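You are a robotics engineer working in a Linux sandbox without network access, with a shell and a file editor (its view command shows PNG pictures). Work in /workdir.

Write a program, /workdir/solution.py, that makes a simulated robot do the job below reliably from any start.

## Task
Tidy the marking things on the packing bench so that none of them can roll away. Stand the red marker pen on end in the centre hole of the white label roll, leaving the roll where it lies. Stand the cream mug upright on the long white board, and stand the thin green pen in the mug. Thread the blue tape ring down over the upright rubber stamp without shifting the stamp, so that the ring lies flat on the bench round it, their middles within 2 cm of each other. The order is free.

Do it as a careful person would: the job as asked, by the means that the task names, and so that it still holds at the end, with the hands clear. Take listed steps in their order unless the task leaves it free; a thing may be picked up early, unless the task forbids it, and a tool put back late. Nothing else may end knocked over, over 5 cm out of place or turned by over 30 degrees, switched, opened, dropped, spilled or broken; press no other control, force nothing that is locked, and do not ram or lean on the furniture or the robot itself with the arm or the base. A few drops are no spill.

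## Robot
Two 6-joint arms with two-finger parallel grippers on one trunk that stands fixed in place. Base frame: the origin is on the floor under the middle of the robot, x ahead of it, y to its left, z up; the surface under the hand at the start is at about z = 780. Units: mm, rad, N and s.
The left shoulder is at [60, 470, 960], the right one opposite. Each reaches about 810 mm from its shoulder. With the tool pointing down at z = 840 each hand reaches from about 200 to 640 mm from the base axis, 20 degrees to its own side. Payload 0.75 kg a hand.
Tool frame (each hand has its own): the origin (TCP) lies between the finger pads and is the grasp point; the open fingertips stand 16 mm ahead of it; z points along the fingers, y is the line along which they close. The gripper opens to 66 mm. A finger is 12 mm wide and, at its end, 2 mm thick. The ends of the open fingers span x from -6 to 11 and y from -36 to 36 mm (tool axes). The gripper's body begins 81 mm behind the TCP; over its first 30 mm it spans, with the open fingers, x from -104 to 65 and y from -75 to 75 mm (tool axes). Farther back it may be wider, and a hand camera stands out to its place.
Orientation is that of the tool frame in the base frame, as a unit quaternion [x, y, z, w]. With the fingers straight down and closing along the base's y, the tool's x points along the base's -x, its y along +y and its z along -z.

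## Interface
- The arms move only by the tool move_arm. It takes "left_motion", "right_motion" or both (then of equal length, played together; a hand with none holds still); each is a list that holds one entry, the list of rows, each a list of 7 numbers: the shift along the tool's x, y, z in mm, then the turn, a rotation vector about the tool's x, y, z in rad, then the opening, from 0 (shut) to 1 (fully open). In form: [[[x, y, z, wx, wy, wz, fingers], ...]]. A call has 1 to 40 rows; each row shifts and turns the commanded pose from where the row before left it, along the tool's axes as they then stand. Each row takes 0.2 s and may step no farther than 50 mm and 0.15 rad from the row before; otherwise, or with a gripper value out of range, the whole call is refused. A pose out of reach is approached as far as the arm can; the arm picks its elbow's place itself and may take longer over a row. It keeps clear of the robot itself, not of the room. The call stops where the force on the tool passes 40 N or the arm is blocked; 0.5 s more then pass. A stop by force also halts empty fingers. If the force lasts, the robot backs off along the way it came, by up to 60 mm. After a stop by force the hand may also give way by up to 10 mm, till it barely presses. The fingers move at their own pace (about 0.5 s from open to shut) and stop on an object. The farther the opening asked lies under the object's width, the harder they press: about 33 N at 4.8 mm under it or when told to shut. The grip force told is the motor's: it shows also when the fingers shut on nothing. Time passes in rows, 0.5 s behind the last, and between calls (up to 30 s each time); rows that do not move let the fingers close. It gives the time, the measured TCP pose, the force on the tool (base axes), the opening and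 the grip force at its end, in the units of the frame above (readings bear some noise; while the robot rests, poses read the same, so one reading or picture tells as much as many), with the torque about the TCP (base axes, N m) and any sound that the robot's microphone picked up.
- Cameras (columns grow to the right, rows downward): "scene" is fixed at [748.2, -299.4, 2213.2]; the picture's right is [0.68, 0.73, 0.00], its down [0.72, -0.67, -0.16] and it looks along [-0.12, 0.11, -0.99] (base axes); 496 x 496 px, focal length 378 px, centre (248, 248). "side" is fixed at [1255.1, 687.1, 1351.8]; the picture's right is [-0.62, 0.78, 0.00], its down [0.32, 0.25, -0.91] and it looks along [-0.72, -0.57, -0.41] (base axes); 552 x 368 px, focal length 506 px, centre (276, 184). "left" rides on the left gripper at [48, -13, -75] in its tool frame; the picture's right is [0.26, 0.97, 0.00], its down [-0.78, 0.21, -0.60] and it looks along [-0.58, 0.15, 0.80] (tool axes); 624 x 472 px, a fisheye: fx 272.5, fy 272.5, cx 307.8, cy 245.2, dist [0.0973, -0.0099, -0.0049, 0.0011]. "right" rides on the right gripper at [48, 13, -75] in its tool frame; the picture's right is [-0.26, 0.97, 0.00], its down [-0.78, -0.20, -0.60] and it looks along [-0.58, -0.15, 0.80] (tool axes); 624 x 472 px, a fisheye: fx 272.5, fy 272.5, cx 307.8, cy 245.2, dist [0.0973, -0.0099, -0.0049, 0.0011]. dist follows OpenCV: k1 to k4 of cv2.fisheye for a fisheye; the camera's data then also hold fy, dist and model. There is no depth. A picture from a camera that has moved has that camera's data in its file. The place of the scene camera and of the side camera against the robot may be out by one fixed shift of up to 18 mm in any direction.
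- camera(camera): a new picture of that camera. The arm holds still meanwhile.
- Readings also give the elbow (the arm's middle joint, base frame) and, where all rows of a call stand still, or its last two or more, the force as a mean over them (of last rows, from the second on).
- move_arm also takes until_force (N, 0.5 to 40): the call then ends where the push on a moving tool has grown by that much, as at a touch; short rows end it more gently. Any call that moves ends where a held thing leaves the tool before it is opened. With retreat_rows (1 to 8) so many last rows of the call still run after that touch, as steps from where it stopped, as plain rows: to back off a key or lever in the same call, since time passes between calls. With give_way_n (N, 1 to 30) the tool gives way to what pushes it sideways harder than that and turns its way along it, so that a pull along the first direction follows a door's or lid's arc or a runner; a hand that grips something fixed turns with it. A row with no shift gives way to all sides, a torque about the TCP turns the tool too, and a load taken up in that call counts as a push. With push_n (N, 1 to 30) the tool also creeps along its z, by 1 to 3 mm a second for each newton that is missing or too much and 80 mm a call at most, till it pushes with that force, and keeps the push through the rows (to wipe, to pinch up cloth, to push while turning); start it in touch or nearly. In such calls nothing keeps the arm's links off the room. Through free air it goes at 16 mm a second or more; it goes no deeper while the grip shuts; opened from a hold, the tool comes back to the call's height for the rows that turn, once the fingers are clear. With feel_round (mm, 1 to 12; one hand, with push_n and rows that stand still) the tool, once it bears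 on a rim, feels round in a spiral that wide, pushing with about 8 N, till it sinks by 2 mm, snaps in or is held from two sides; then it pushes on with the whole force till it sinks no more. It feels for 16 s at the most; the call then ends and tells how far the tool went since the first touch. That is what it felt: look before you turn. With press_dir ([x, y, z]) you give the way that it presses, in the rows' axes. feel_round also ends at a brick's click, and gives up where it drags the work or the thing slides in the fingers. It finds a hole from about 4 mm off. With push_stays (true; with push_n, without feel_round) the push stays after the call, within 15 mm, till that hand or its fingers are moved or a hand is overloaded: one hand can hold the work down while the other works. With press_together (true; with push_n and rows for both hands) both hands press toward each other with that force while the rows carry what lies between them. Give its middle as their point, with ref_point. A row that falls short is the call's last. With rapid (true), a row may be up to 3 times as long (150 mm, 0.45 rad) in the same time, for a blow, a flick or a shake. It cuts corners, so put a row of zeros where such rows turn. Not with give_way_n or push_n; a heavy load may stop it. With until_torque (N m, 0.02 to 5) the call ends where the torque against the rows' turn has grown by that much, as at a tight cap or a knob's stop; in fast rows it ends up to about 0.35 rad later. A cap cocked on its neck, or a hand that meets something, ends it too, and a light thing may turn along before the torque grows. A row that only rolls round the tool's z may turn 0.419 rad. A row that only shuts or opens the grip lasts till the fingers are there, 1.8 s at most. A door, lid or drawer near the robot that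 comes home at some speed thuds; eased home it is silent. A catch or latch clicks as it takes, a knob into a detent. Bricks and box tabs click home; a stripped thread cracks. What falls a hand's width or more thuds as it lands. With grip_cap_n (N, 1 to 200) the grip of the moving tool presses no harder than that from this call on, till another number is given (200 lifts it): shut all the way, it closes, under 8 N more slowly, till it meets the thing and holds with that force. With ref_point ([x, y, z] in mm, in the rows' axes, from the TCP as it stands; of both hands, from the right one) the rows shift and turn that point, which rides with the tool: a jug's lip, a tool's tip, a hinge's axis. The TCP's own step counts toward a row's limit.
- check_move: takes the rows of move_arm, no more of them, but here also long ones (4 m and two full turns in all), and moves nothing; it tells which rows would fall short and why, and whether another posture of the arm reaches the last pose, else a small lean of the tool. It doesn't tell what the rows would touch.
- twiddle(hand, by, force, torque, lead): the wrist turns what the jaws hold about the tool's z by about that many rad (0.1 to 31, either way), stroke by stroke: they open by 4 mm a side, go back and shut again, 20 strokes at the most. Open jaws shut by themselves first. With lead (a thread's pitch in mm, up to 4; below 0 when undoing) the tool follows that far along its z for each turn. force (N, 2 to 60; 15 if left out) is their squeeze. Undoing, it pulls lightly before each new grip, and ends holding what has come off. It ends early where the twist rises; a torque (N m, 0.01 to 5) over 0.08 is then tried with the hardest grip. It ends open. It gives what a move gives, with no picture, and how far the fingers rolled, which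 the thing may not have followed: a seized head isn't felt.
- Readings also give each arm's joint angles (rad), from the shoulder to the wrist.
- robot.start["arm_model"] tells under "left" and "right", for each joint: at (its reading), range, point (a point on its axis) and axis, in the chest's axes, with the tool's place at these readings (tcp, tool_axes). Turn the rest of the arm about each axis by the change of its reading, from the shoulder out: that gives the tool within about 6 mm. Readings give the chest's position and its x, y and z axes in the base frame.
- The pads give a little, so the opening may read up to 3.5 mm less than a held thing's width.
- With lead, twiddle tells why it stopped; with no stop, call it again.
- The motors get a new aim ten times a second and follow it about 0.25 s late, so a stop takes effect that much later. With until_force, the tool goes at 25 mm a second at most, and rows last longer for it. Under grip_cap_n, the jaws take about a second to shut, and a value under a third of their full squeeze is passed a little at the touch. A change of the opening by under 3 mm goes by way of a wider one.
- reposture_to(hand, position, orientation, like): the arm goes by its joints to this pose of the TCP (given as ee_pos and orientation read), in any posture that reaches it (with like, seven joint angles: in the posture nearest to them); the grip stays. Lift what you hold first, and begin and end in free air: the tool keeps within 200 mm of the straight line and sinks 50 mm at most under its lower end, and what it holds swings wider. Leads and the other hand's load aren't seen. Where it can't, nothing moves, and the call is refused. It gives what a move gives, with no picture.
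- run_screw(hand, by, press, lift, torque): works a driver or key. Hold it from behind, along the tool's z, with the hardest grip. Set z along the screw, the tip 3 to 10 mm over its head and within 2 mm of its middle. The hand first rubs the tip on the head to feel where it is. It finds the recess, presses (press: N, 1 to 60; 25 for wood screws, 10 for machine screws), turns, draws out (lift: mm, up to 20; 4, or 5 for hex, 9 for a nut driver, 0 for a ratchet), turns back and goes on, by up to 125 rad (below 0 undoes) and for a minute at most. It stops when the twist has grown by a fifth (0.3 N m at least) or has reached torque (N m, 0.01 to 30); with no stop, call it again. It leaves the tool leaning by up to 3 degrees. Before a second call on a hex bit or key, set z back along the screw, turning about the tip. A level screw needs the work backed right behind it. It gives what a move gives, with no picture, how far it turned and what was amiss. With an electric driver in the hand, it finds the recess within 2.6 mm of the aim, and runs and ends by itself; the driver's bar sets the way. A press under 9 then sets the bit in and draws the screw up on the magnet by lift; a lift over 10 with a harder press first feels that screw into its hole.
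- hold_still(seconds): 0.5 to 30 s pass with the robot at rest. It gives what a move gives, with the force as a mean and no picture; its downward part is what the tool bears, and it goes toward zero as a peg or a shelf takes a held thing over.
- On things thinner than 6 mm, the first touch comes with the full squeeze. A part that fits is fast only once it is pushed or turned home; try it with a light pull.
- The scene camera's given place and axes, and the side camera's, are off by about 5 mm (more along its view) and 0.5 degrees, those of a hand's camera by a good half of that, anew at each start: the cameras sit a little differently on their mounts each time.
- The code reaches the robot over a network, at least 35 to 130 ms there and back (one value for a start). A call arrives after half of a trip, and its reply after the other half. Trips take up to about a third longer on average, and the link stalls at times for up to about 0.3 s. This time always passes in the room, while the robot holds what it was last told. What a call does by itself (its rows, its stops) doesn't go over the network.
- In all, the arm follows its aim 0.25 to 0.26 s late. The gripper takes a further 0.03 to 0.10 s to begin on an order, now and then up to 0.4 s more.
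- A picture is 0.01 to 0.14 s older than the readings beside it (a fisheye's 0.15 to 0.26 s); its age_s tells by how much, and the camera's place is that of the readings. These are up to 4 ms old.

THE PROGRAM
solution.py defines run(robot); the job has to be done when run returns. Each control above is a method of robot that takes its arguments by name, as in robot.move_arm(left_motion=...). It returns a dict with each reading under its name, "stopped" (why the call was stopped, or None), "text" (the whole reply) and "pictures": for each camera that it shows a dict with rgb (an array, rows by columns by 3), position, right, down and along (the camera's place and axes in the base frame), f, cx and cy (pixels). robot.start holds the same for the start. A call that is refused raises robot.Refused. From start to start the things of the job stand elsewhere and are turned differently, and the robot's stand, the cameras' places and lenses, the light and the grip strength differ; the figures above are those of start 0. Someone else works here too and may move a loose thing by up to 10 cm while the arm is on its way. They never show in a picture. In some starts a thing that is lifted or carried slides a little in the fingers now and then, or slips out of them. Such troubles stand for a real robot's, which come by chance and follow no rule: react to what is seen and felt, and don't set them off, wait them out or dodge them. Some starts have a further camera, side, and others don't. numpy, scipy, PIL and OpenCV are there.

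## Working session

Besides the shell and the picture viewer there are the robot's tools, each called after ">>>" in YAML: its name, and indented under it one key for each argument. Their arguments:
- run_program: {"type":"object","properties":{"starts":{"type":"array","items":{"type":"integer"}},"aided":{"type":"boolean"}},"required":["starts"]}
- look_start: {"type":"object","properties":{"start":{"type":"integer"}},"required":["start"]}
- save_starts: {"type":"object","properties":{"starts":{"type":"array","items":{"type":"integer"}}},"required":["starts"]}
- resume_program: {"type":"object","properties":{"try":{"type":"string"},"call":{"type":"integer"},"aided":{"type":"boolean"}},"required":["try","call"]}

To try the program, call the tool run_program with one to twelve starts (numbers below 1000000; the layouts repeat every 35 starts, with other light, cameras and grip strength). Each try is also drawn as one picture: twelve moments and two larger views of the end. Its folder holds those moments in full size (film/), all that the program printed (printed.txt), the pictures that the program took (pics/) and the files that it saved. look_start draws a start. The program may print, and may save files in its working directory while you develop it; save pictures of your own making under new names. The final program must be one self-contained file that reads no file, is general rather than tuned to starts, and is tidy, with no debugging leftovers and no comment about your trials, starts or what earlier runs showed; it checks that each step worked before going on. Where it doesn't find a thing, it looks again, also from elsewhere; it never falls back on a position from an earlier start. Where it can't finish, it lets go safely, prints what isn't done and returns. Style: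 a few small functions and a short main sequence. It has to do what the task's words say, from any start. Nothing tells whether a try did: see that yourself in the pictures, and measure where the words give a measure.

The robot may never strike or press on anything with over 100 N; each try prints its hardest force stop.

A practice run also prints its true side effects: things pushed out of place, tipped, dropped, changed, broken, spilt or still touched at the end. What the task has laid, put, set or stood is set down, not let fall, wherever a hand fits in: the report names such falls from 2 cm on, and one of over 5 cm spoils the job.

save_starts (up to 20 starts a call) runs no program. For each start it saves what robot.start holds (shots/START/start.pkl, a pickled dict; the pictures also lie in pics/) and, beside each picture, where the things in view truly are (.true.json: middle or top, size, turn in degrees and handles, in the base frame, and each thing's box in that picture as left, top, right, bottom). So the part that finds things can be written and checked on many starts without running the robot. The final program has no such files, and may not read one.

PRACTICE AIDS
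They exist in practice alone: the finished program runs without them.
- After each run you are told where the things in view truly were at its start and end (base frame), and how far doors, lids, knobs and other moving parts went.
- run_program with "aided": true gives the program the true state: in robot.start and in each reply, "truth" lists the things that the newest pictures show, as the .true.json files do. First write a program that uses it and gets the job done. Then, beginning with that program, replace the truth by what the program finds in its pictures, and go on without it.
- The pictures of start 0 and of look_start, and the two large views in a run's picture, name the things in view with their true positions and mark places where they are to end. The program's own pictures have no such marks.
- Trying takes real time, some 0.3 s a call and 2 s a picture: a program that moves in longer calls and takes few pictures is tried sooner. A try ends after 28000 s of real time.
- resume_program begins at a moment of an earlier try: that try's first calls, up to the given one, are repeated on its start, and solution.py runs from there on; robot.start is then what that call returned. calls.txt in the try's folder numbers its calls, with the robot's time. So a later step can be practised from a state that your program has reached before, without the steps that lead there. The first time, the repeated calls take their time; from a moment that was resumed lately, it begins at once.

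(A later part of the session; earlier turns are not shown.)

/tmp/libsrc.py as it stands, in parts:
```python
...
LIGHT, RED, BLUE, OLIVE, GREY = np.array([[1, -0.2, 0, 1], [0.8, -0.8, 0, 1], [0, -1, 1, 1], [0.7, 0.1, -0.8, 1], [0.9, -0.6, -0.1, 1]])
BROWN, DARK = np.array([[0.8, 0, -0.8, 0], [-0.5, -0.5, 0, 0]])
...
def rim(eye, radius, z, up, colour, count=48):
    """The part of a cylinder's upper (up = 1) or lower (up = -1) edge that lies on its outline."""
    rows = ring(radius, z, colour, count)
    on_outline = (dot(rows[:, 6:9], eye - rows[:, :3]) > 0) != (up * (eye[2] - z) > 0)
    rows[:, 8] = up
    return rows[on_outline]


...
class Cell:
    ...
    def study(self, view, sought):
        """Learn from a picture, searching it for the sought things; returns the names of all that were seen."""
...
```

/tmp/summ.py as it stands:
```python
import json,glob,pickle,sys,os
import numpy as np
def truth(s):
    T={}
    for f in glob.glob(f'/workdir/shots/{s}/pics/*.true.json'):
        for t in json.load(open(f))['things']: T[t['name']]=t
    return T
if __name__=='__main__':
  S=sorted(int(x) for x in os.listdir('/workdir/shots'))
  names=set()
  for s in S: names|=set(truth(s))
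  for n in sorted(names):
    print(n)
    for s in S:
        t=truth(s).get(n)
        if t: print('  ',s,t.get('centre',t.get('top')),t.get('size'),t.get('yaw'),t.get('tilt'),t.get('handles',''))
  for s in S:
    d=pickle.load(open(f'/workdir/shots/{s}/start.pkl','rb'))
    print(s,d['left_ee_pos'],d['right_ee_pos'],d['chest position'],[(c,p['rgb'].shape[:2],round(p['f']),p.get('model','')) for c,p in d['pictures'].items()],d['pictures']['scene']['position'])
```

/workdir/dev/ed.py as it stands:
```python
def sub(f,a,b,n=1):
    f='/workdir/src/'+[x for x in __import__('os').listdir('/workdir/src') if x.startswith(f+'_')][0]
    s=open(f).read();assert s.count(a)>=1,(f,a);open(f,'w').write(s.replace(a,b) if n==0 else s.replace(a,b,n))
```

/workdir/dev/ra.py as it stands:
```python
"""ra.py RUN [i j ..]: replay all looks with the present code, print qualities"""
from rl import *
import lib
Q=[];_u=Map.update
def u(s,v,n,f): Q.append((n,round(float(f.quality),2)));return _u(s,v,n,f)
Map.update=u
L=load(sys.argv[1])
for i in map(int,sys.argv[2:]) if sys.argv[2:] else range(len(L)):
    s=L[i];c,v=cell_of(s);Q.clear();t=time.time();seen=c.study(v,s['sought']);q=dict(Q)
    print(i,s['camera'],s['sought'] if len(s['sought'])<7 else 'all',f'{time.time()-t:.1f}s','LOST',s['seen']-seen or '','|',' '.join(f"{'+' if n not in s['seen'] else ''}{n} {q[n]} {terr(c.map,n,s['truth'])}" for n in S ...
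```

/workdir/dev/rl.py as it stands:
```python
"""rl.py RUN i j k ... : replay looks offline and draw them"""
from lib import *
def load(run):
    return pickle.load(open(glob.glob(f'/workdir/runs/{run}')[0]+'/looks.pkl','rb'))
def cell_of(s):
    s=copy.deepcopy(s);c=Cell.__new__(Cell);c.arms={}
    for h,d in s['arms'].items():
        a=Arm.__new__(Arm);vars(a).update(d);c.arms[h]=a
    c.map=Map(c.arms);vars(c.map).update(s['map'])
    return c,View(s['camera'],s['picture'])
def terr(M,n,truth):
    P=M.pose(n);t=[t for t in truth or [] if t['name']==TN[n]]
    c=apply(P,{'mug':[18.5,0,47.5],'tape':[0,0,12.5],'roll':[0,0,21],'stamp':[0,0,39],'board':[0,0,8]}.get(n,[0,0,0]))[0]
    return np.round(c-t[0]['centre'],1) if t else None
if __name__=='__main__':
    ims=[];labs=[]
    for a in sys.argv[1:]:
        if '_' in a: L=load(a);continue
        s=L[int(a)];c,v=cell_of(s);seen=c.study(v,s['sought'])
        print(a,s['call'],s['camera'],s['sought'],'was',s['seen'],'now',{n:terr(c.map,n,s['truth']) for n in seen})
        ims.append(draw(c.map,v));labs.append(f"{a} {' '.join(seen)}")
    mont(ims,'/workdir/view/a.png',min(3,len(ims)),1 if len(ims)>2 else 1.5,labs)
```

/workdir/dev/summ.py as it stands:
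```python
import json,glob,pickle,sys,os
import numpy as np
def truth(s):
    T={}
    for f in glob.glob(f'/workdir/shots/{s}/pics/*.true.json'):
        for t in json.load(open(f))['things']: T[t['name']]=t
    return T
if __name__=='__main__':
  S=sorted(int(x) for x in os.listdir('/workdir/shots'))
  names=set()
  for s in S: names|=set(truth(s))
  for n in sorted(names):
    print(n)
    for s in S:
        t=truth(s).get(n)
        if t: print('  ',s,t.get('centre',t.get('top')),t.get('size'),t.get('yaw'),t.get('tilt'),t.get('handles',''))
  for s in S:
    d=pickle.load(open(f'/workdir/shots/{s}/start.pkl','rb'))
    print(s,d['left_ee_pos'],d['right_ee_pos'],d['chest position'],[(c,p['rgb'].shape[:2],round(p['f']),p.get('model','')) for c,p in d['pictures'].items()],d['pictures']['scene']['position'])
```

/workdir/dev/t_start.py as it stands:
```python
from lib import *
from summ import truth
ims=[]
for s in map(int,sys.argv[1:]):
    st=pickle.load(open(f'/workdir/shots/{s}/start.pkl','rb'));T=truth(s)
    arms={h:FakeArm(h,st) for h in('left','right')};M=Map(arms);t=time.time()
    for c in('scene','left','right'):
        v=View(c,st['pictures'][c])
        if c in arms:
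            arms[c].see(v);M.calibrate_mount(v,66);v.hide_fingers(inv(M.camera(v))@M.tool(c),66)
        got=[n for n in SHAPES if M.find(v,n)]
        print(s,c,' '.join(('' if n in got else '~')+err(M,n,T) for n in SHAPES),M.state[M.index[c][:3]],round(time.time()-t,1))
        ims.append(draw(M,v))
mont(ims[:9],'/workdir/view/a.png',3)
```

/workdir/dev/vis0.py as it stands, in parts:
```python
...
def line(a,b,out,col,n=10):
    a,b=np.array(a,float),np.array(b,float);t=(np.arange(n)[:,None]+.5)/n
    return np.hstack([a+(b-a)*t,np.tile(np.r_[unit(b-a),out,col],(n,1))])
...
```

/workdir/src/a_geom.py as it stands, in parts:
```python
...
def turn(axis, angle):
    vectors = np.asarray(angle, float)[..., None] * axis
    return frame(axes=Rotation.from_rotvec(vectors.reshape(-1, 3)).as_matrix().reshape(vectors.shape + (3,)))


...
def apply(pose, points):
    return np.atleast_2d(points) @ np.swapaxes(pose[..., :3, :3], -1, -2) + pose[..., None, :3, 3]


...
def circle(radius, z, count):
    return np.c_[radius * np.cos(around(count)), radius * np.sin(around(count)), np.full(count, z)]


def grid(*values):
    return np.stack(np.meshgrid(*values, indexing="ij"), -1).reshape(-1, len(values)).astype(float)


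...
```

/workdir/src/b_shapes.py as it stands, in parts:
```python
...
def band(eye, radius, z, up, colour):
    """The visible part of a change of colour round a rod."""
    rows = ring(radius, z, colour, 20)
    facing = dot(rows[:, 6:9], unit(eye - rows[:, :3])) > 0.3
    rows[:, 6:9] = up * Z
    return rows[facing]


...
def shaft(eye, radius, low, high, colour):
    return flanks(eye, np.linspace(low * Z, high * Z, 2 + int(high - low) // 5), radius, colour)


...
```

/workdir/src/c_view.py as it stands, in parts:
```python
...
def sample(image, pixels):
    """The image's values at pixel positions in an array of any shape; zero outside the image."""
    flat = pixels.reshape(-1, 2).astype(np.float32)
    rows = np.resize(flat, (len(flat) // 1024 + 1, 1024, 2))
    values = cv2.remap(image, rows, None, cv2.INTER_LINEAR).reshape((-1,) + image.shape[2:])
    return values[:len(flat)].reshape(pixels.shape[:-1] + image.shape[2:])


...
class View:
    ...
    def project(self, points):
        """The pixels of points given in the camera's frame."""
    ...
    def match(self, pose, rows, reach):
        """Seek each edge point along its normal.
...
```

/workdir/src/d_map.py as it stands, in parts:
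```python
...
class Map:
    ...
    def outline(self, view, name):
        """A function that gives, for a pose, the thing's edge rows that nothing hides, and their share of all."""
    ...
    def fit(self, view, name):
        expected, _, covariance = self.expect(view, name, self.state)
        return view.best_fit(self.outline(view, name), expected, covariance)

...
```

```bash
cd /workdir/dev && python3 - <<'E'
from ed import sub
sub('b','np.hstack(np.broadcast_arrays(points, tangents, outward, colour))','np.hstack([*np.broadcast_arrays(points, tangents, outward), np.tile(colour, (len(points), 1))])')
E
(timeout 500 python3 ra.py 004_start0 > /tmp/a.txt 2>&1 &  timeout 500 python3 ra.py 004_start10 > /tmp/b.txt 2>&1; wait); cat /tmp/a.txt /tmp/b.txt | cut -c1-260
```

```text
0 scene all 3.9s LOST  | tape 1.0 [ 3.7 10.5  0.5] roll 0.99 [ 8.5  7.3 -0. ] stamp 0.82 [ 5.1  9.2 -0. ] marker 0.95 [12.8  7.4 -0.2] mug 0.95 [11.2  2.6  0.5] board 1.0 [4.6 3.8 0. ] pen 0.89 [ 7.4 11.   0. ]
1 left all 5.5s LOST  | tape 0.97 [-9.   5.8  0.5] roll 1.0 [-5.4  1.  -0. ] stamp 0.98 [-6.9  2.   0. ] marker 0.95 [-3.7  2.4 -0.2] mug 0.86 [-2.2  1.6  0.5] board 1.0 [-12.5  -2.1   0.1] pen 0.81 [-5.9  3.8  0. ]
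2 right all 5.6s LOST {'mug'} | tape 0.98 [ 0.7 -4.5  0.5] roll 1.0 [ 1.9 -3.2  0. ] stamp 1.0 [ 1.4 -4.3  0. ] marker 0.85 [ 3.7 -1.8 -0.2] +board 1.0 [ 6.9 -6.3 -0. ] pen 0.89 [ 2.1 -1.3 -0.1]
3 left ['mug'] 1.3s LOST  | +mug 0.71 [ 1.3 -3.9  0.6]
4 left ['mug'] 1.2s LOST  | mug 0.79 [ 15.6 -12.6   0.6]
5 left ['mug'] 1.3s LOST  | mug 0.88 [ 9.9 -8.7  0.5]
6 left ['mug'] 1.3s LOST  | mug 0.83 [ 15.1 -14.6   0.5]
7 left ['mug'] 1.2s LOST  | mug 0.79 [ 14.7 -13.5   0.5]
8 left ['mug'] 1.2s LOST  | mug 0.82 [ 14.2 -12.8   0.5]
9 left [] 0.3s LOST  | mug 0.88 [ 14.9 -11.6   0.6]
10 left ['board'] 1.1s LOST  | +mug 0.86 [-10.7 -18.5   5.2] +board 0.96 [ 2.  -4.3  0. ]
11 left [] 0.5s LOST  | +mug 0.75 [-11.3 -18.8   6.1] +board 0.98 [ 3.2 -3.9  0. ]
12 scene [] 0.5s LOST  | tape 1.0 [-0.7 -3.8  0.5] roll 1.0 [ 0.9 -3.1 -0.1] stamp 0.81 [-0.2 -3.7  0. ] marker 0.95 [ 2.9 -1.6 -0.3] board 0.95 [ 2.9 -8.   0. ] pen 0.83 [ 1.  -0.4 -0. ]
13 left ['mug'] 1.2s LOST  | +mug 0.7 [  8.3   4.7 -15.5]
14 scene ['mug'] 1.3s LOST  | tape 1.0 [-1.3 -3.3  0.5] roll 1.0 [ 0.2 -2.9 -0.1] stamp 0.79 [-0.9 -3.4  0. ] marker 0.95 [ 2.2 -1.6 -0.3] board 0.99 [ 0.5 -7.3  0.1] pen 0.86 [ 0.4 -0.2 -0. ]
15 left ['mug'] 1.4s LOST  | roll 1.0 [ 0.5 -3.3 -0.1] stamp 1.0 None marker 0.97 [ 2.5 -1.6 -0.3] board 0.96 [ 0.7 -7.2  0.1]
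16 scene ['mug'] 1.4s LOST  | tape 1.0 [-1.3 -3.1  0.5] roll 1.0 [ 0.3 -3.1 -0.1] stamp 0.8 None marker 0.95 [ 2.3 -1.6 -0.3] board 0.99 [-0.3 -6.9  0.1] pen 0.81 [ 0.5 -0.2 -0. ]
17 left ['mug'] 1.8s LOST {'stamp'} | tape 0.98 [-0.6 -4.1  0.5] roll 1.0 [ 0.5 -3.7 -0.2] marker 0.92 [ 2.3 -2.6 -0.3] board 0.91 [ 0.1 -6.4  0.1] pen 0.78 [ 0.7 -1.3 -0. ]
18 scene ['mug'] 1.2s LOST  | tape 1.0 [-0.8 -3.5  0.5] roll 1.0 [ 0.4 -3.5 -0.2] stamp 0.8 [-0.6 -3.5  0. ] marker 0.77 [ 2.2 -2.3 -0.3] board 0.99 [-0.5 -6.   0.1] pen 0.86 [ 0.5 -0.7 -0. ]
19 left ['mug'] 1.0s LOST  | board 0.97 [-0.7 -5.9  0.1]
20 scene ['mug'] 1.1s LOST  | tape 1.0 [-1.  -3.3  0.5] roll 0.99 [ 0.1 -3.4 -0.2] stamp 0.82 [-0.9 -3.4  0. ] marker 0.95 [ 1.9 -2.4 -0.3] board 0.99 [-1.  -5.8  0.1] pen 0.84 [ 0.3 -0.6 -0.1]
21 left [] 0.2s LOST  | board 0.97 [-1.  -5.9  0.1]
22 scene [] 0.3s LOST  | tape 1.0 [-1.1 -3.1  0.5] roll 0.99 [-0.  -3.4 -0.2] stamp 0.81 [-1.  -3.3  0. ] marker 0.95 [ 1.8 -2.4 -0.3] board 0.99 [-1.2 -5.8  0.1] pen 0.86 [ 0.2 -0.6 -0.1]
23 right [] 0.3s LOST  | tape 0.98 [-1.3 -3.2  0.5] stamp 0.91 None
24 scene [] 0.2s LOST  | tape 1.0 [-2.1 -3.4  0.5] roll 1.0 [-0.7 -3.5 -0.2] stamp 0.83 None marker 0.95 [ 1.3 -2.3 -0.3] board 1.0 [-1.9 -6.3  0.1]
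25 left ['marker'] 0.8s LOST  | marker 0.96 [ 2.3 -2.1 -0.4] board 0.9 [-0.7 -6.8  0.1]
26 left ['marker'] 0.7s LOST  | marker 0.99 [ 2.7 -2.5 -0.4]
27 left ['marker'] 0.7s LOST  | marker 0.99 [ 2.7 -2.5 -0.4]
28 left [] 0.2s LOST  | marker 0.99 [ 2.2 -1.6  0. ]
29 left ['roll'] 0.3s LOST  | stamp 0.97 [-1.1 -4.2 -0. ] marker 0.95 [ 1.1 -0.8 -2.1]
30 left ['roll'] 0.4s LOST  | stamp 0.92 [-1.1 -4.1 -0.1] marker 0.99 [ 1.3 -0.4 -1.7]
31 left ['roll'] 0.9s LOST  | stamp 0.88 [-0.9 -4.5 -0.1] marker 0.96 [ 0.7 -0.6 -1.5]
32 left [] 0.3s LOST  | roll 0.98 [-0.3 -2.5 -0.2] +stamp 0.84 [-1.2 -4.3 -0. ] marker 0.97 [ 0.2 -2.4 -2.2]
33 left [] 0.5s LOST  | roll 0.88 [-0.4 -2.3 -0.2] +stamp 0.86 [-1.4 -4.  -0. ] marker 0.9 [ 0.  -3.1 -2. ]
34 left [] 0.5s LOST  | roll 0.85 [-1.3 -3.  -0.2] +stamp 0.89 [-2.4 -4.8 -0. ] marker 0.91 [-1.8 -7.2 -1. ]
35 left [] 0.3s LOST  | stamp 0.94 [-3.  -5.1 -0.1] marker 0.88 [-1.3 -4.7 -0.5]
0 scene all 4.0s LOST  | tape 1.0 [ 16.1 -18.4   0.5] roll 0.99 [ 16.8 -19.   -0. ] stamp 0.85 [ 16.8 -18.5  -0. ] marker 1.0 [ 19.5 -20.4  -0.2] mug 0.9 [ 16.3 -20.6   0.5] board 1.0 [ 16.1 -19.7   0. ] pen 0.93 [ 18.1 -16.8   0. ]
1 left all 6.9s LOST  | tape 0.97 [5.8 0.  0.5] roll 0.82 [ 6.2  1.  -0. ] stamp 0.89 [5.8 0.3 0. ] marker 0.98 [ 7.8  1.6 -0.3] mug 0.87 [6.6 1.7 0.5] board 0.99 [ 5.9  0.8 -0. ] pen 0.89 [6.5 2.9 0. ]
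2 right all 5.5s LOST  | tape 0.99 [ 1.8 -1.2  0.5] roll 1.0 [ 2.5 -0.6 -0. ] stamp 0.95 [ 1.9 -0.9  0. ] marker 0.86 [ 4.3 -0.2 -0.2] mug 1.0 [3.2 0.3 0.6] board 1.0 [ 2.9 -1.5  0. ] pen 0.96 [ 3.   1.7 -0.1]
3 left ['mug'] 2.2s LOST  | mug 0.89 [ 1.2 -2.7  0.6]
4 left ['mug'] 1.5s LOST  | mug 0.8 [28.4 21.1  0.5]
5 left ['mug'] 2.0s LOST  | mug 0.87 [16.5 23.5  0.5]
6 left ['mug'] 1.5s LOST  | mug 0.86 [21.1 23.6  0.6]
7 left ['mug'] 1.0s LOST  | mug 0.87 [20.9 23.9  0.5]
8 left [] 0.2s LOST  | mug 0.94 [21.7 25.3  0.5]
9 left ['board'] 1.2s LOST  | +mug 0.77 [34.6  7.5  1.6] board 0.83 [-0.6 -0.4  0. ]
10 left [] 0.5s LOST  | +mug 0.79 [32.7  8.3  2.1] board 0.93 [-1.6  0.5  0. ]
11 left [] 0.5s LOST  | +mug 0.85 [32.2  7.1  2.7] board 0.98 [-1.4  0.5  0. ]
12 left [] 0.5s LOST  | +mug 0.85 [32.2  7.2  3. ] board 1.0 [-1.5  0.6  0. ]
13 left [] 0.5s LOST  | mug 0.81 [31.4  8.   3.5] board 1.0 [-1.1  0.4  0. ]
14 left ['pen'] 1.3s LOST  | tape 1.0 [ 1.6 -0.9  0.4] roll 0.92 [ 1.1  0.1 -0. ] stamp 0.96 [ 1.2 -0.6 -0. ] marker 0.99 [ 2.7  0.3 -0.3] mug 0.81 [31.9  7.4  3.3] pen 0.81 [1.4 2.  0. ]
15 left ['pen'] 1.7s LOST  | tape 1.0 [ 1.7 -1.6  0.4] stamp 0.94 [ 1.4 -1.   0. ] +pen 0.76 [1.5 0.9 0.1]
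16 left ['pen'] 1.1s LOST  | tape 1.0 [ 1.8 -1.9  0.4] stamp 0.97 [ 1.6 -1.2 -0. ] marker 0.94 [ 2.8 -0.1 -0.3] +pen 0.79 [0.8 1.5 0.1]
17 scene ['pen'] 1.1s LOST  | tape 1.0 [ 1.8 -1.8  0.4] roll 1.0 [ 1.3 -0.4 -0. ] stamp 0.85 [ 1.5 -1.2  0. ] marker 1.0 [ 2.9 -0.1 -0.3] +mug 0.68 [32.2  7.2  3.4] board 1.0 [ 0.5 -0.2 -0. ] pen 0.81 [1.9 1.1 0. ]
18 left ['pen'] 1.6s LOST  | tape 1.0 [ 1.8 -1.7  0.4] roll 0.91 [ 1.2 -0.4 -0. ] stamp 0.98 [ 1.6 -1.2 -0.1] marker 0.98 [ 2.8 -0.2 -0.3] pen 0.87 [1.  1.8 0.1]
19 left ['pen'] 1.3s LOST  | tape 1.0 [ 1.8 -2.   0.4] stamp 0.96 [ 1.6 -1.3 -0.1] +pen 0.76 [0.2 2.4 0.2]
20 left ['pen'] 1.0s LOST  | tape 1.0 [ 1.7 -2.1  0.5] stamp 0.98 [ 1.6 -1.4 -0.1] marker 0.94 [ 2.8 -0.1 -0.3] +pen 0.78 [0.7 1.9 0.1]
21 scene ['pen'] 1.1s LOST  | tape 1.0 [ 1.7 -2.1  0.5] roll 0.99 [ 1.2 -0.5  0. ] stamp 0.84 [ 1.6 -1.4 -0.1] marker 0.99 [ 2.8 -0.  -0.3] +mug 0.71 [32.1  7.1  3.4] board 1.0 [ 0.4 -0.3 -0. ] pen 0.81 [1.1 0.6 0. ]
22 left ['pen'] 1.6s LOST  | tape 1.0 [ 1.7 -2.   0.4] roll 0.91 [ 1.1 -0.4  0. ] stamp 0.91 [ 1.6 -1.4 -0.1] marker 0.95 [ 2.8 -0.1 -0.3] pen 0.87 [0.9 1.8 0.1]
23 left ['pen'] 1.2s LOST  | tape 1.0 [ 1.8 -2.2  0.5] stamp 0.95 [ 1.8 -1.5 -0.1] pen 0.69 [1.1 1.4 0.1]
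24 left [] 0.5s LOST {'pen'} | tape 0.97 [ 1.6 -2.   0.4] stamp 0.83 [ 1.6 -1.3 -0.1]
25 scene [] 0.5s LOST  | tape 1.0 [ 1.6 -2.   0.4] roll 1.0 [ 1.1 -0.3  0.1] stamp 0.85 [ 1.6 -1.3 -0. ] marker 1.0 [ 2.8  0.1 -0.2] +mug 0.69 [31.9  7.3  3.5] board 1.0 [ 0.4 -0.2  0. ] pen 0.73 [ 0.9  1.5 -0.1]
26 right [] 0.3s LOST  | tape 1.0 [ 0.9 -1.6  0.4] stamp 1.0 None
27 scene [] 0.4s LOST  | tape 1.0 [ 1.  -1.6  0.4] roll 1.0 [0.7 0.  0.1] stamp 0.86 None marker 1.0 [ 2.5  0.5 -0.2] +mug 0.69 [31.9  7.3  3.5] board 1.0 [ 0.1 -0.1  0. ]
28 left ['marker'] 1.1s LOST  | roll 0.71 [0.5 0.2 0. ] stamp 0.93 [ 0.8 -0.6 -0. ] marker 0.92 [ 2.2  0.6 -0.2]
29 left ['marker'] 0.9s LOST  | roll 0.65 [0.4 0.2 0.1] marker 0.98 [ 2.   0.6 -0.3]
30 left ['marker'] 0.8s LOST  | roll 0.87 [0.3 0.1 0.1] marker 0.95 [ 1.9  0.5 -0.2]
31 left [] 0.4s LOST  | roll 0.76 [0.3 0.2 0.1] stamp 1.0 [ 0.6 -0.6 -0.1] marker 1.0 [ 1.2  0.8 -0.4]
32 left ['roll'] 0.4s LOST  | stamp 1.0 [ 0.6 -0.7 -0.1] marker 0.98 [ 2.8  1.3 -0.9]
33 left ['roll'] 0.6s LOST  | stamp 0.94 [ 0.7 -0.8 -0.1] marker 0.99 [ 2.6  0.9 -0.9]
34 left ['roll'] 0.7s LOST  | stamp 0.98 [ 0.6 -0.7 -0.1] marker 0.94 [ 2.1  0.1 -0.6]
35 left [] 0.7s LOST  | roll 0.98 [0.3 0.5 0.1] stamp 0.93 [ 0.5 -0.4 -0.1] marker 0.96 [ 2.  -0.6 -0.6]
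36 left [] 1.1s LOST  | roll 0.9 [0.3 0.5 0.1] +stamp 0.77 [ 0.5 -0.4 -0.1] marker 0.94 [ 1.7 -0.4 -1.2]
37 left [] 1.3s LOST  | roll 0.88 [-0.2  0.5  0.1] +stamp 0.73 [-0.1 -0.4 -0.1] marker 0.92 [ 1.6  0.  -1.8]
38 left [] 0.5s LOST  | stamp 1.0 [-0.6 -0.6 -0.1] marker 0.9 [ 2.1  1.  -1.3]
```

```bash
cd /workdir/dev && python3 - <<'E'
from ed import sub
sub('d','room > -10','room > -3')
E
timeout 200 python3 rl.py 004_start0 2 17 004_start10 15 16 23 24
```

```text
2 0 right ['tape', 'roll', 'stamp', 'marker', 'mug', 'board', 'pen'] was {'marker', 'mug', 'stamp', 'tape', 'roll', 'pen'} now {'board': array([ 6.9, -6.3, -0. ]), 'marker': array([ 3.7, -1.8, -0.2]), 'stamp': array([ 1.4, -4.3,  0. ]), 'tape': array([ 0.7, -4.5,  0.5]), 'roll': array([ 1.9, -3.2,  0. ]), 'pen': array([ 2.1, -1.3, -0.1])}
17 34 left ['mug'] was {'board', 'marker', 'stamp', 'tape', 'roll', 'pen'} now {'board': array([ 0.1, -6.4,  0.1]), 'marker': array([ 2.3, -2.6, -0.3]), 'tape': array([-0.6, -4.1,  0.5]), 'roll': array([ 0.5, -3.7, -0.2]), 'pen': array([ 0.7, -1.3, -0. ])}
15 39 left ['pen'] was {'stamp', 'tape'} now {'stamp': array([ 1.4, -1. ,  0. ]), 'tape': array([ 1.7, -1.6,  0.4]), 'pen': array([1.5, 0.9, 0.1])}
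16 41 left ['pen'] was {'marker', 'stamp', 'tape'} now {'marker': array([ 2.8, -0.1, -0.3]), 'stamp': array([ 1.6, -1.2, -0. ]), 'tape': array([ 1.8, -1.9,  0.4]), 'pen': array([0.8, 1.5, 0.1])}
23 54 left ['pen'] was {'stamp', 'tape', 'pen'} now {'stamp': array([ 1.8, -1.5, -0.1]), 'tape': array([ 1.8, -2.2,  0.5]), 'pen': array([1.1, 1.4, 0.1])}
24 58 left [] was {'stamp', 'tape', 'pen'} now {'stamp': array([ 1.6, -1.3, -0.1]), 'tape': array([ 1.6, -2. ,  0.4])}
```

View /workdir/view/a.png

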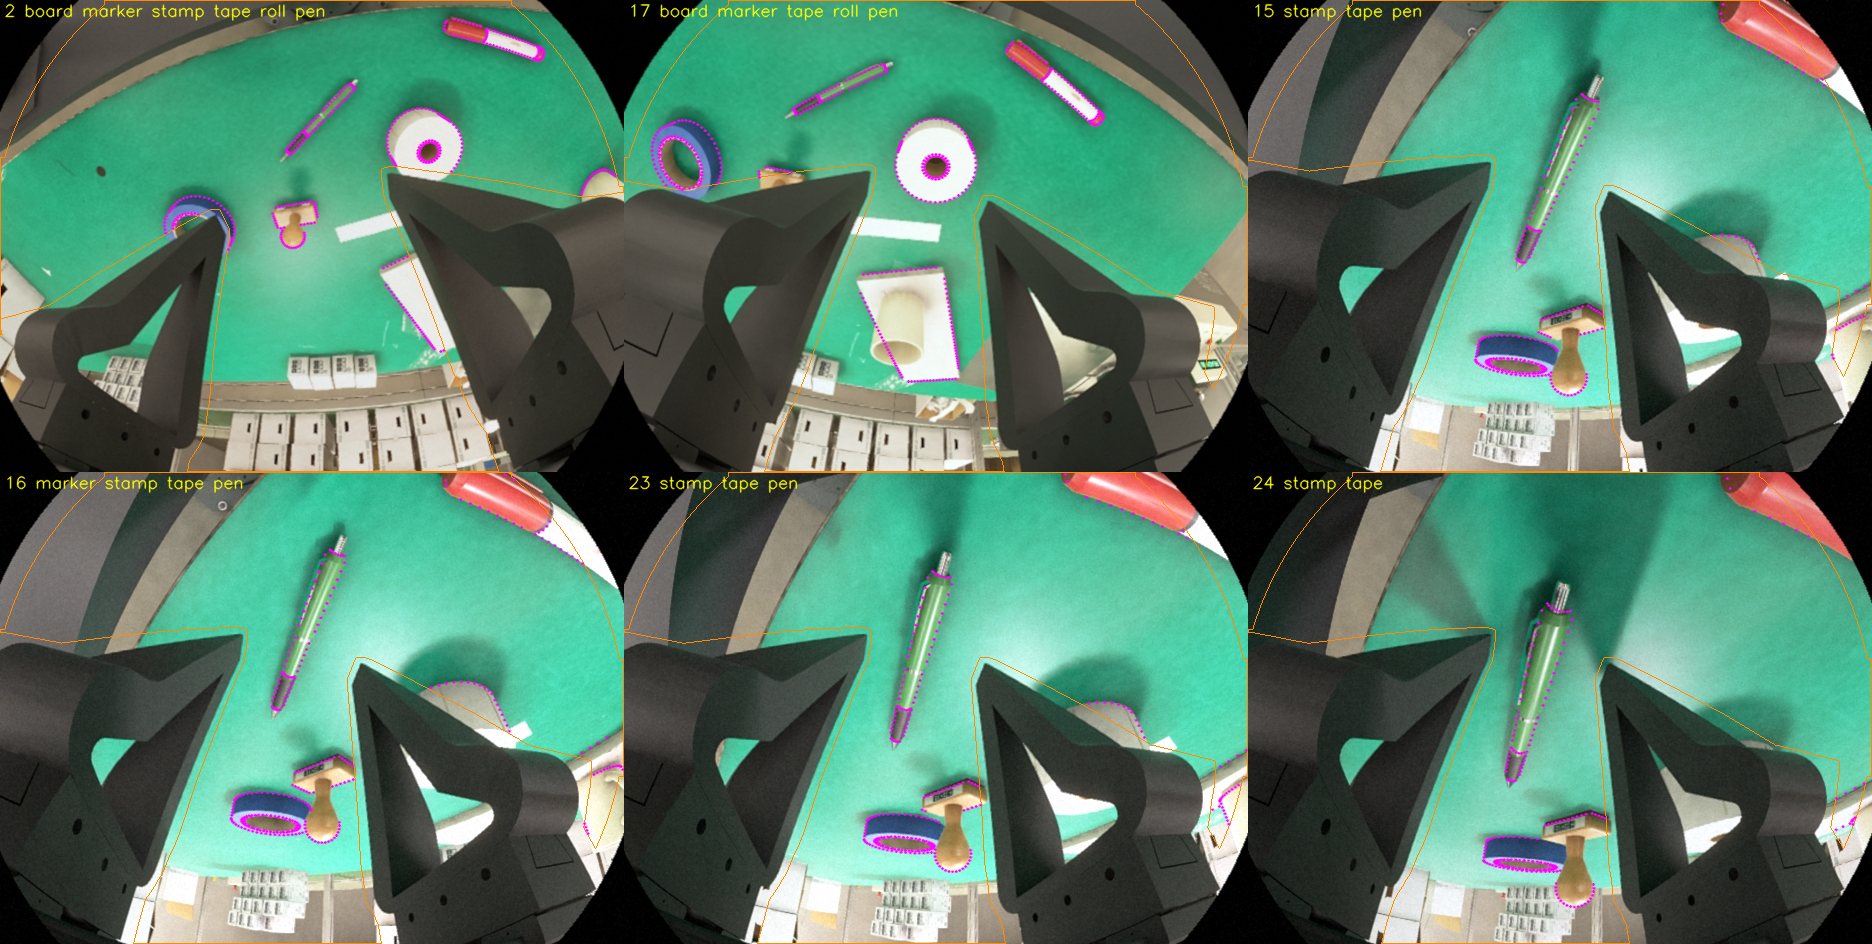

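```bash
cd /workdir/dev && cat > pen.py <<'E'
from rl import *
ims=[]
for a in sys.argv[1:]:
    if '_' in a: L=load(a);continue
    s=L[int(a)];c,v=cell_of(s);c.study(v,[])
    f=c.map.fit(v,'pen');T=f.pose;e=inv(T)[:3,3];T=T@turn(Z,np.arctan2(e[1],e[0]))
    zs=np.arange(-76,76,.1);ys=np.arange(-10,10,.1)
    P=grid([0],ys,zs);im=sample(v.rgb,v.project(apply(T,P))).reshape(len(ys),len(zs),3)
    ol=np.clip((im@OLIVE[:3])*2+128,0,255)[...,None].repeat(3,2)
    rows,_=c.map.outline(v,'pen')(T);off,sl,fo,pl=v.match(T,rows,2.5)
    print(a,f.quality,v.picture['f']/norm(T[:3,3]))
    for I in(im,ol):
        I=I[...,::-1].astype('u1').copy()
        for z in range(-70,71,10): cv2.line(I,((z+76)*10,0),((z+76)*10,12),(0,0,255));cv2.putText(I,str(z),((z+76)*10+2,14),0,.4,(0,0,255))
        for r,o,k in zip(rows,off,fo): cv2.circle(I,(int((r[2]+76)*10),int((r[1]+10)*10)),2,(255,0,255) if k and abs(o)<1.4 else (0,0,255),-1)
        ims.append(I)
cv2.imwrite('/workdir/view/a.png',np.vstack(ims))
E
timeout 200 python3 pen.py 004_start10 16 23 24
```

```text
Traceback (most recent call last):
  File "/workdir/dev/pen.py", line 6, in <module>
    f=c.map.fit(v,'pen');T=f.pose;e=inv(T)[:3,3];T=T@turn(Z,np.arctan2(e[1],e[0]))
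  File "/tmp/libsrc.py", line 570, in fit
    expected, _, covariance = self.expect(view, name, self.state)
                              ~~~~~~~~~~~^^^^^^^^^^^^^^^^^^^^^^^^
  File "/tmp/libsrc.py", line 537, in expect
    pose, slopes = seen(state), np.zeros((6, len(state)))
                   ~~~~^^^^^^^
  File "/tmp/libsrc.py", line 536, in seen
    return inv(self.camera(view, state)) @ (self.pose(name, state) if name else self.tool(view.camera, state))
                                            ~~~~~~~~~^^^^^^^^^^^^^
  File "/tmp/libsrc.py", line 500, in pose
    pose = self.anchors[name] @ twist((self.state if state is None else state)[self.index[name]])
           ~~~~~~~~~~~~^^^^^^
KeyError: 'pen'
```

View /workdir/view/a.png

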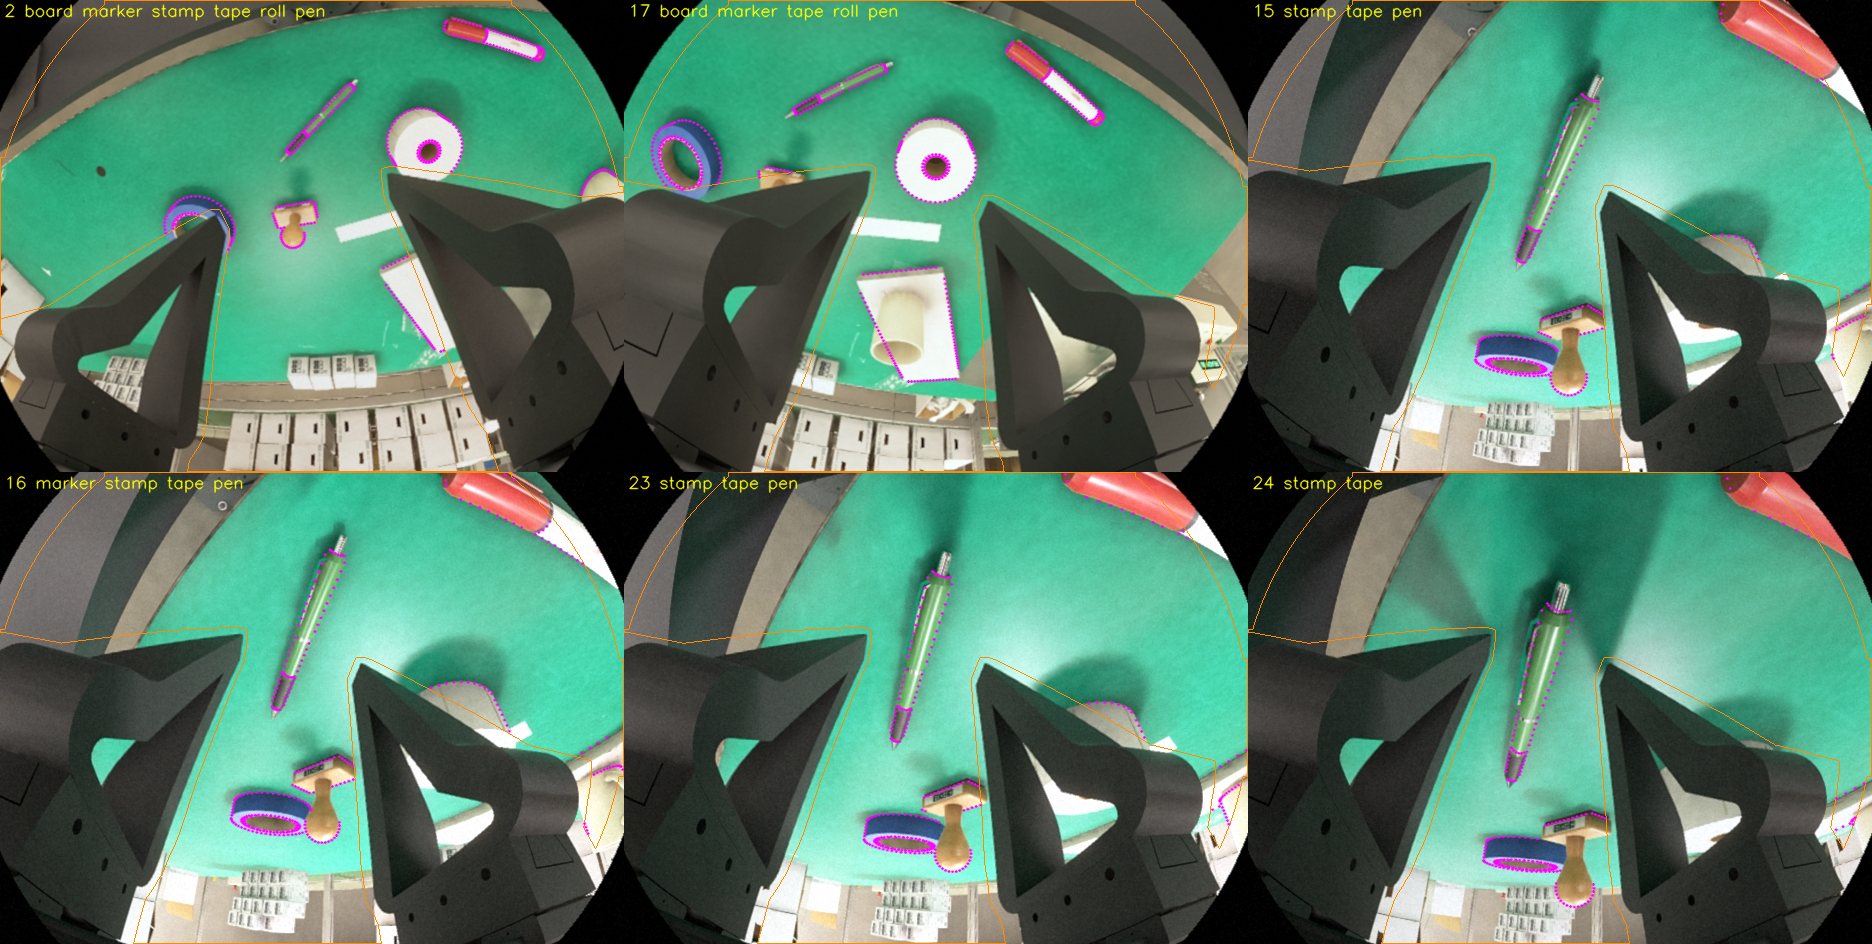

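```bash
cd /workdir/dev && sed -i "s/c.study(v,\[\])/c.study(v,s['sought'])/" pen.py && timeout 200 python3 pen.py 004_start10 16 23 24
```

```text
16 0.7941176470588235 1.651423665003268
23 0.6865671641791045 1.849801653008176
24 0.46511627906976744 2.1641809873974496
```

View /workdir/view/a.png

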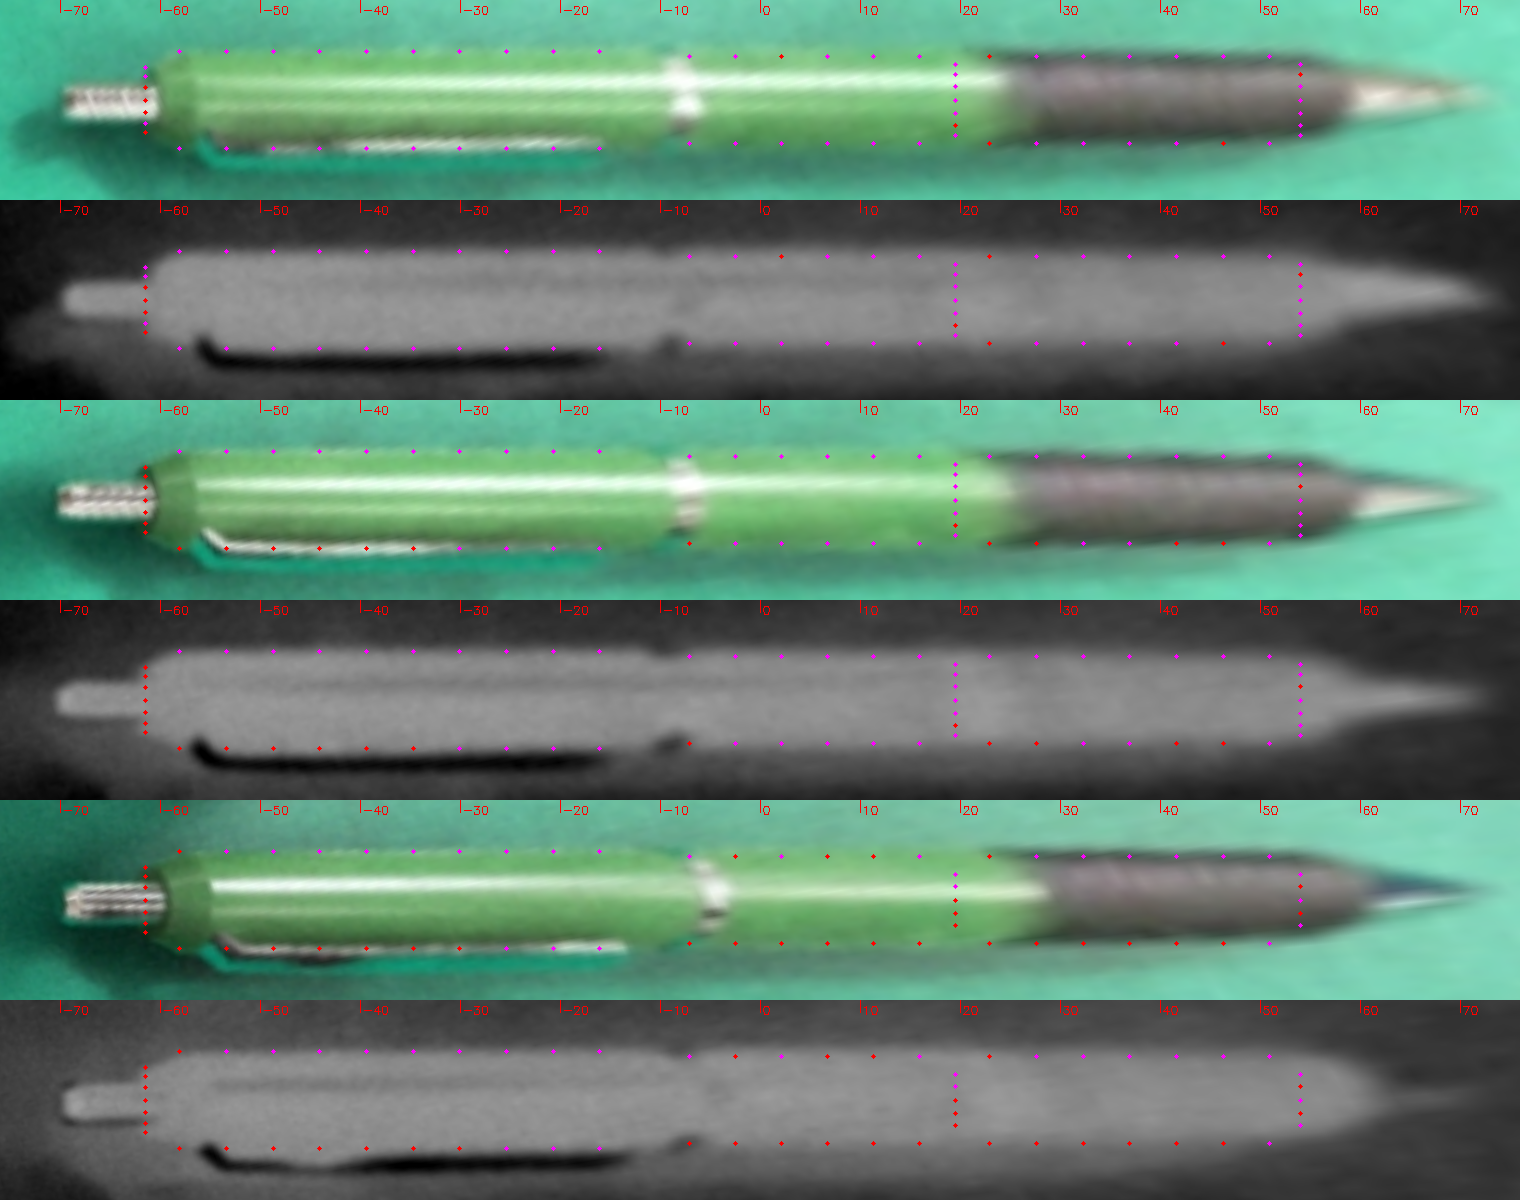

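```bash
cd /workdir/dev && python3 - <<'E'
from ed import sub
sub('b','''[shaft(eye, 4.9, -58, -16, OLIVE), shaft(eye, 4.4, -7, 16, OLIVE), shaft(eye, 4.4, 23, 51, GREY),
                     band(eye, 4, -61.5, -1, BROWN), band(eye, 4.4, 19.5, -1, DARK), band(eye, 4.4, 54, 1, DARK)]''','''[shaft(eye, 5, -57, 52, OLIVE), shaft(eye, 1.8, -68, -64, OLIVE), rim(eye, 1.6, -70.3, -1, OLIVE, 8),
                     band(eye, 5, 20, -1, DARK), shaft(eye, 3.2, 57, 58, OLIVE)]''')
sub('b','''LIGHT, RED, BLUE, OLIVE, GREY = np.array([[1, -0.2, 0, 1], [0.8, -0.8, 0, 1], [0, -1, 1, 1], [0.7, 0.1, -0.8, 1], [0.9, -0.6, -0.1, 1]])''','''LIGHT, RED, BLUE, OLIVE = np.array([[1, -0.2, 0, 1], [0.8, -0.8, 0, 1], [0, -1, 1, 1], [1.3, -0.1, -1.2, 1]])''')
E
timeout 200 python3 pen.py 004_start10 14 15 16 17 18 19 20 22 23 24 004_start0 0 1 2 17 18; timeout 500 python3 t_start.py 1 3 4 6 13 > /tmp/a.txt & timeout 500 python3 t_start.py 2 5 7 8 9 > /tmp/b.txt; wait; cat /tmp/a.txt /tmp/b.txt
```

```text
14 0.896551724137931 1.276690442008069
15 0.9107142857142857 1.8387178576948073
16 0.896551724137931 1.6361255656538687
17 0.9090909090909091 0.28325971922569304
18 0.9298245614035088 1.2941721527570758
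19 0.9107142857142857 1.8325983493407825
20 0.9298245614035088 1.6197800000094773
22 0.9473684210526315 1.2967349718209615
23 0.8771929824561403 1.8280505428566929
24 0.7857142857142857 2.1291661999549687
0 0.9444444444444444 0.2518945041200488
1 0.8448275862068966 0.5401950254659562
2 0.9827586206896551 0.7644126095368121
17 0.896551724137931 0.8174862413473734
18 0.9259259259259259 0.2503699093588976Traceback (most recent call last):
  File "/workdir/dev/t_start.py", line 6, in <module>
    arms={h:FakeArm(h,st) for h in('left','right')};M=Map(arms);t=time.time()
                                                      ~~~^^^^^^
  File "/tmp/libsrc.py", line 481, in __init__
    self.last_pose = {hand: arm.pose for hand, arm in arms.items()}
                            ^^^^^^^^
AttributeError: 'FakeArm' object has no attribute 'pose'
Traceback (most recent call last):
  File "/workdir/dev/t_start.py", line 6, in <module>
    arms={h:FakeArm(h,st) for h in('left','right')};M=Map(arms);t=time.time()
                                                      ~~~^^^^^^
  File "/tmp/libsrc.py", line 481, in __init__
    self.last_pose = {hand: arm.pose for hand, arm in arms.items()}
                            ^^^^^^^^
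AttributeError: 'FakeArm' object has no attribute 'pose'
```

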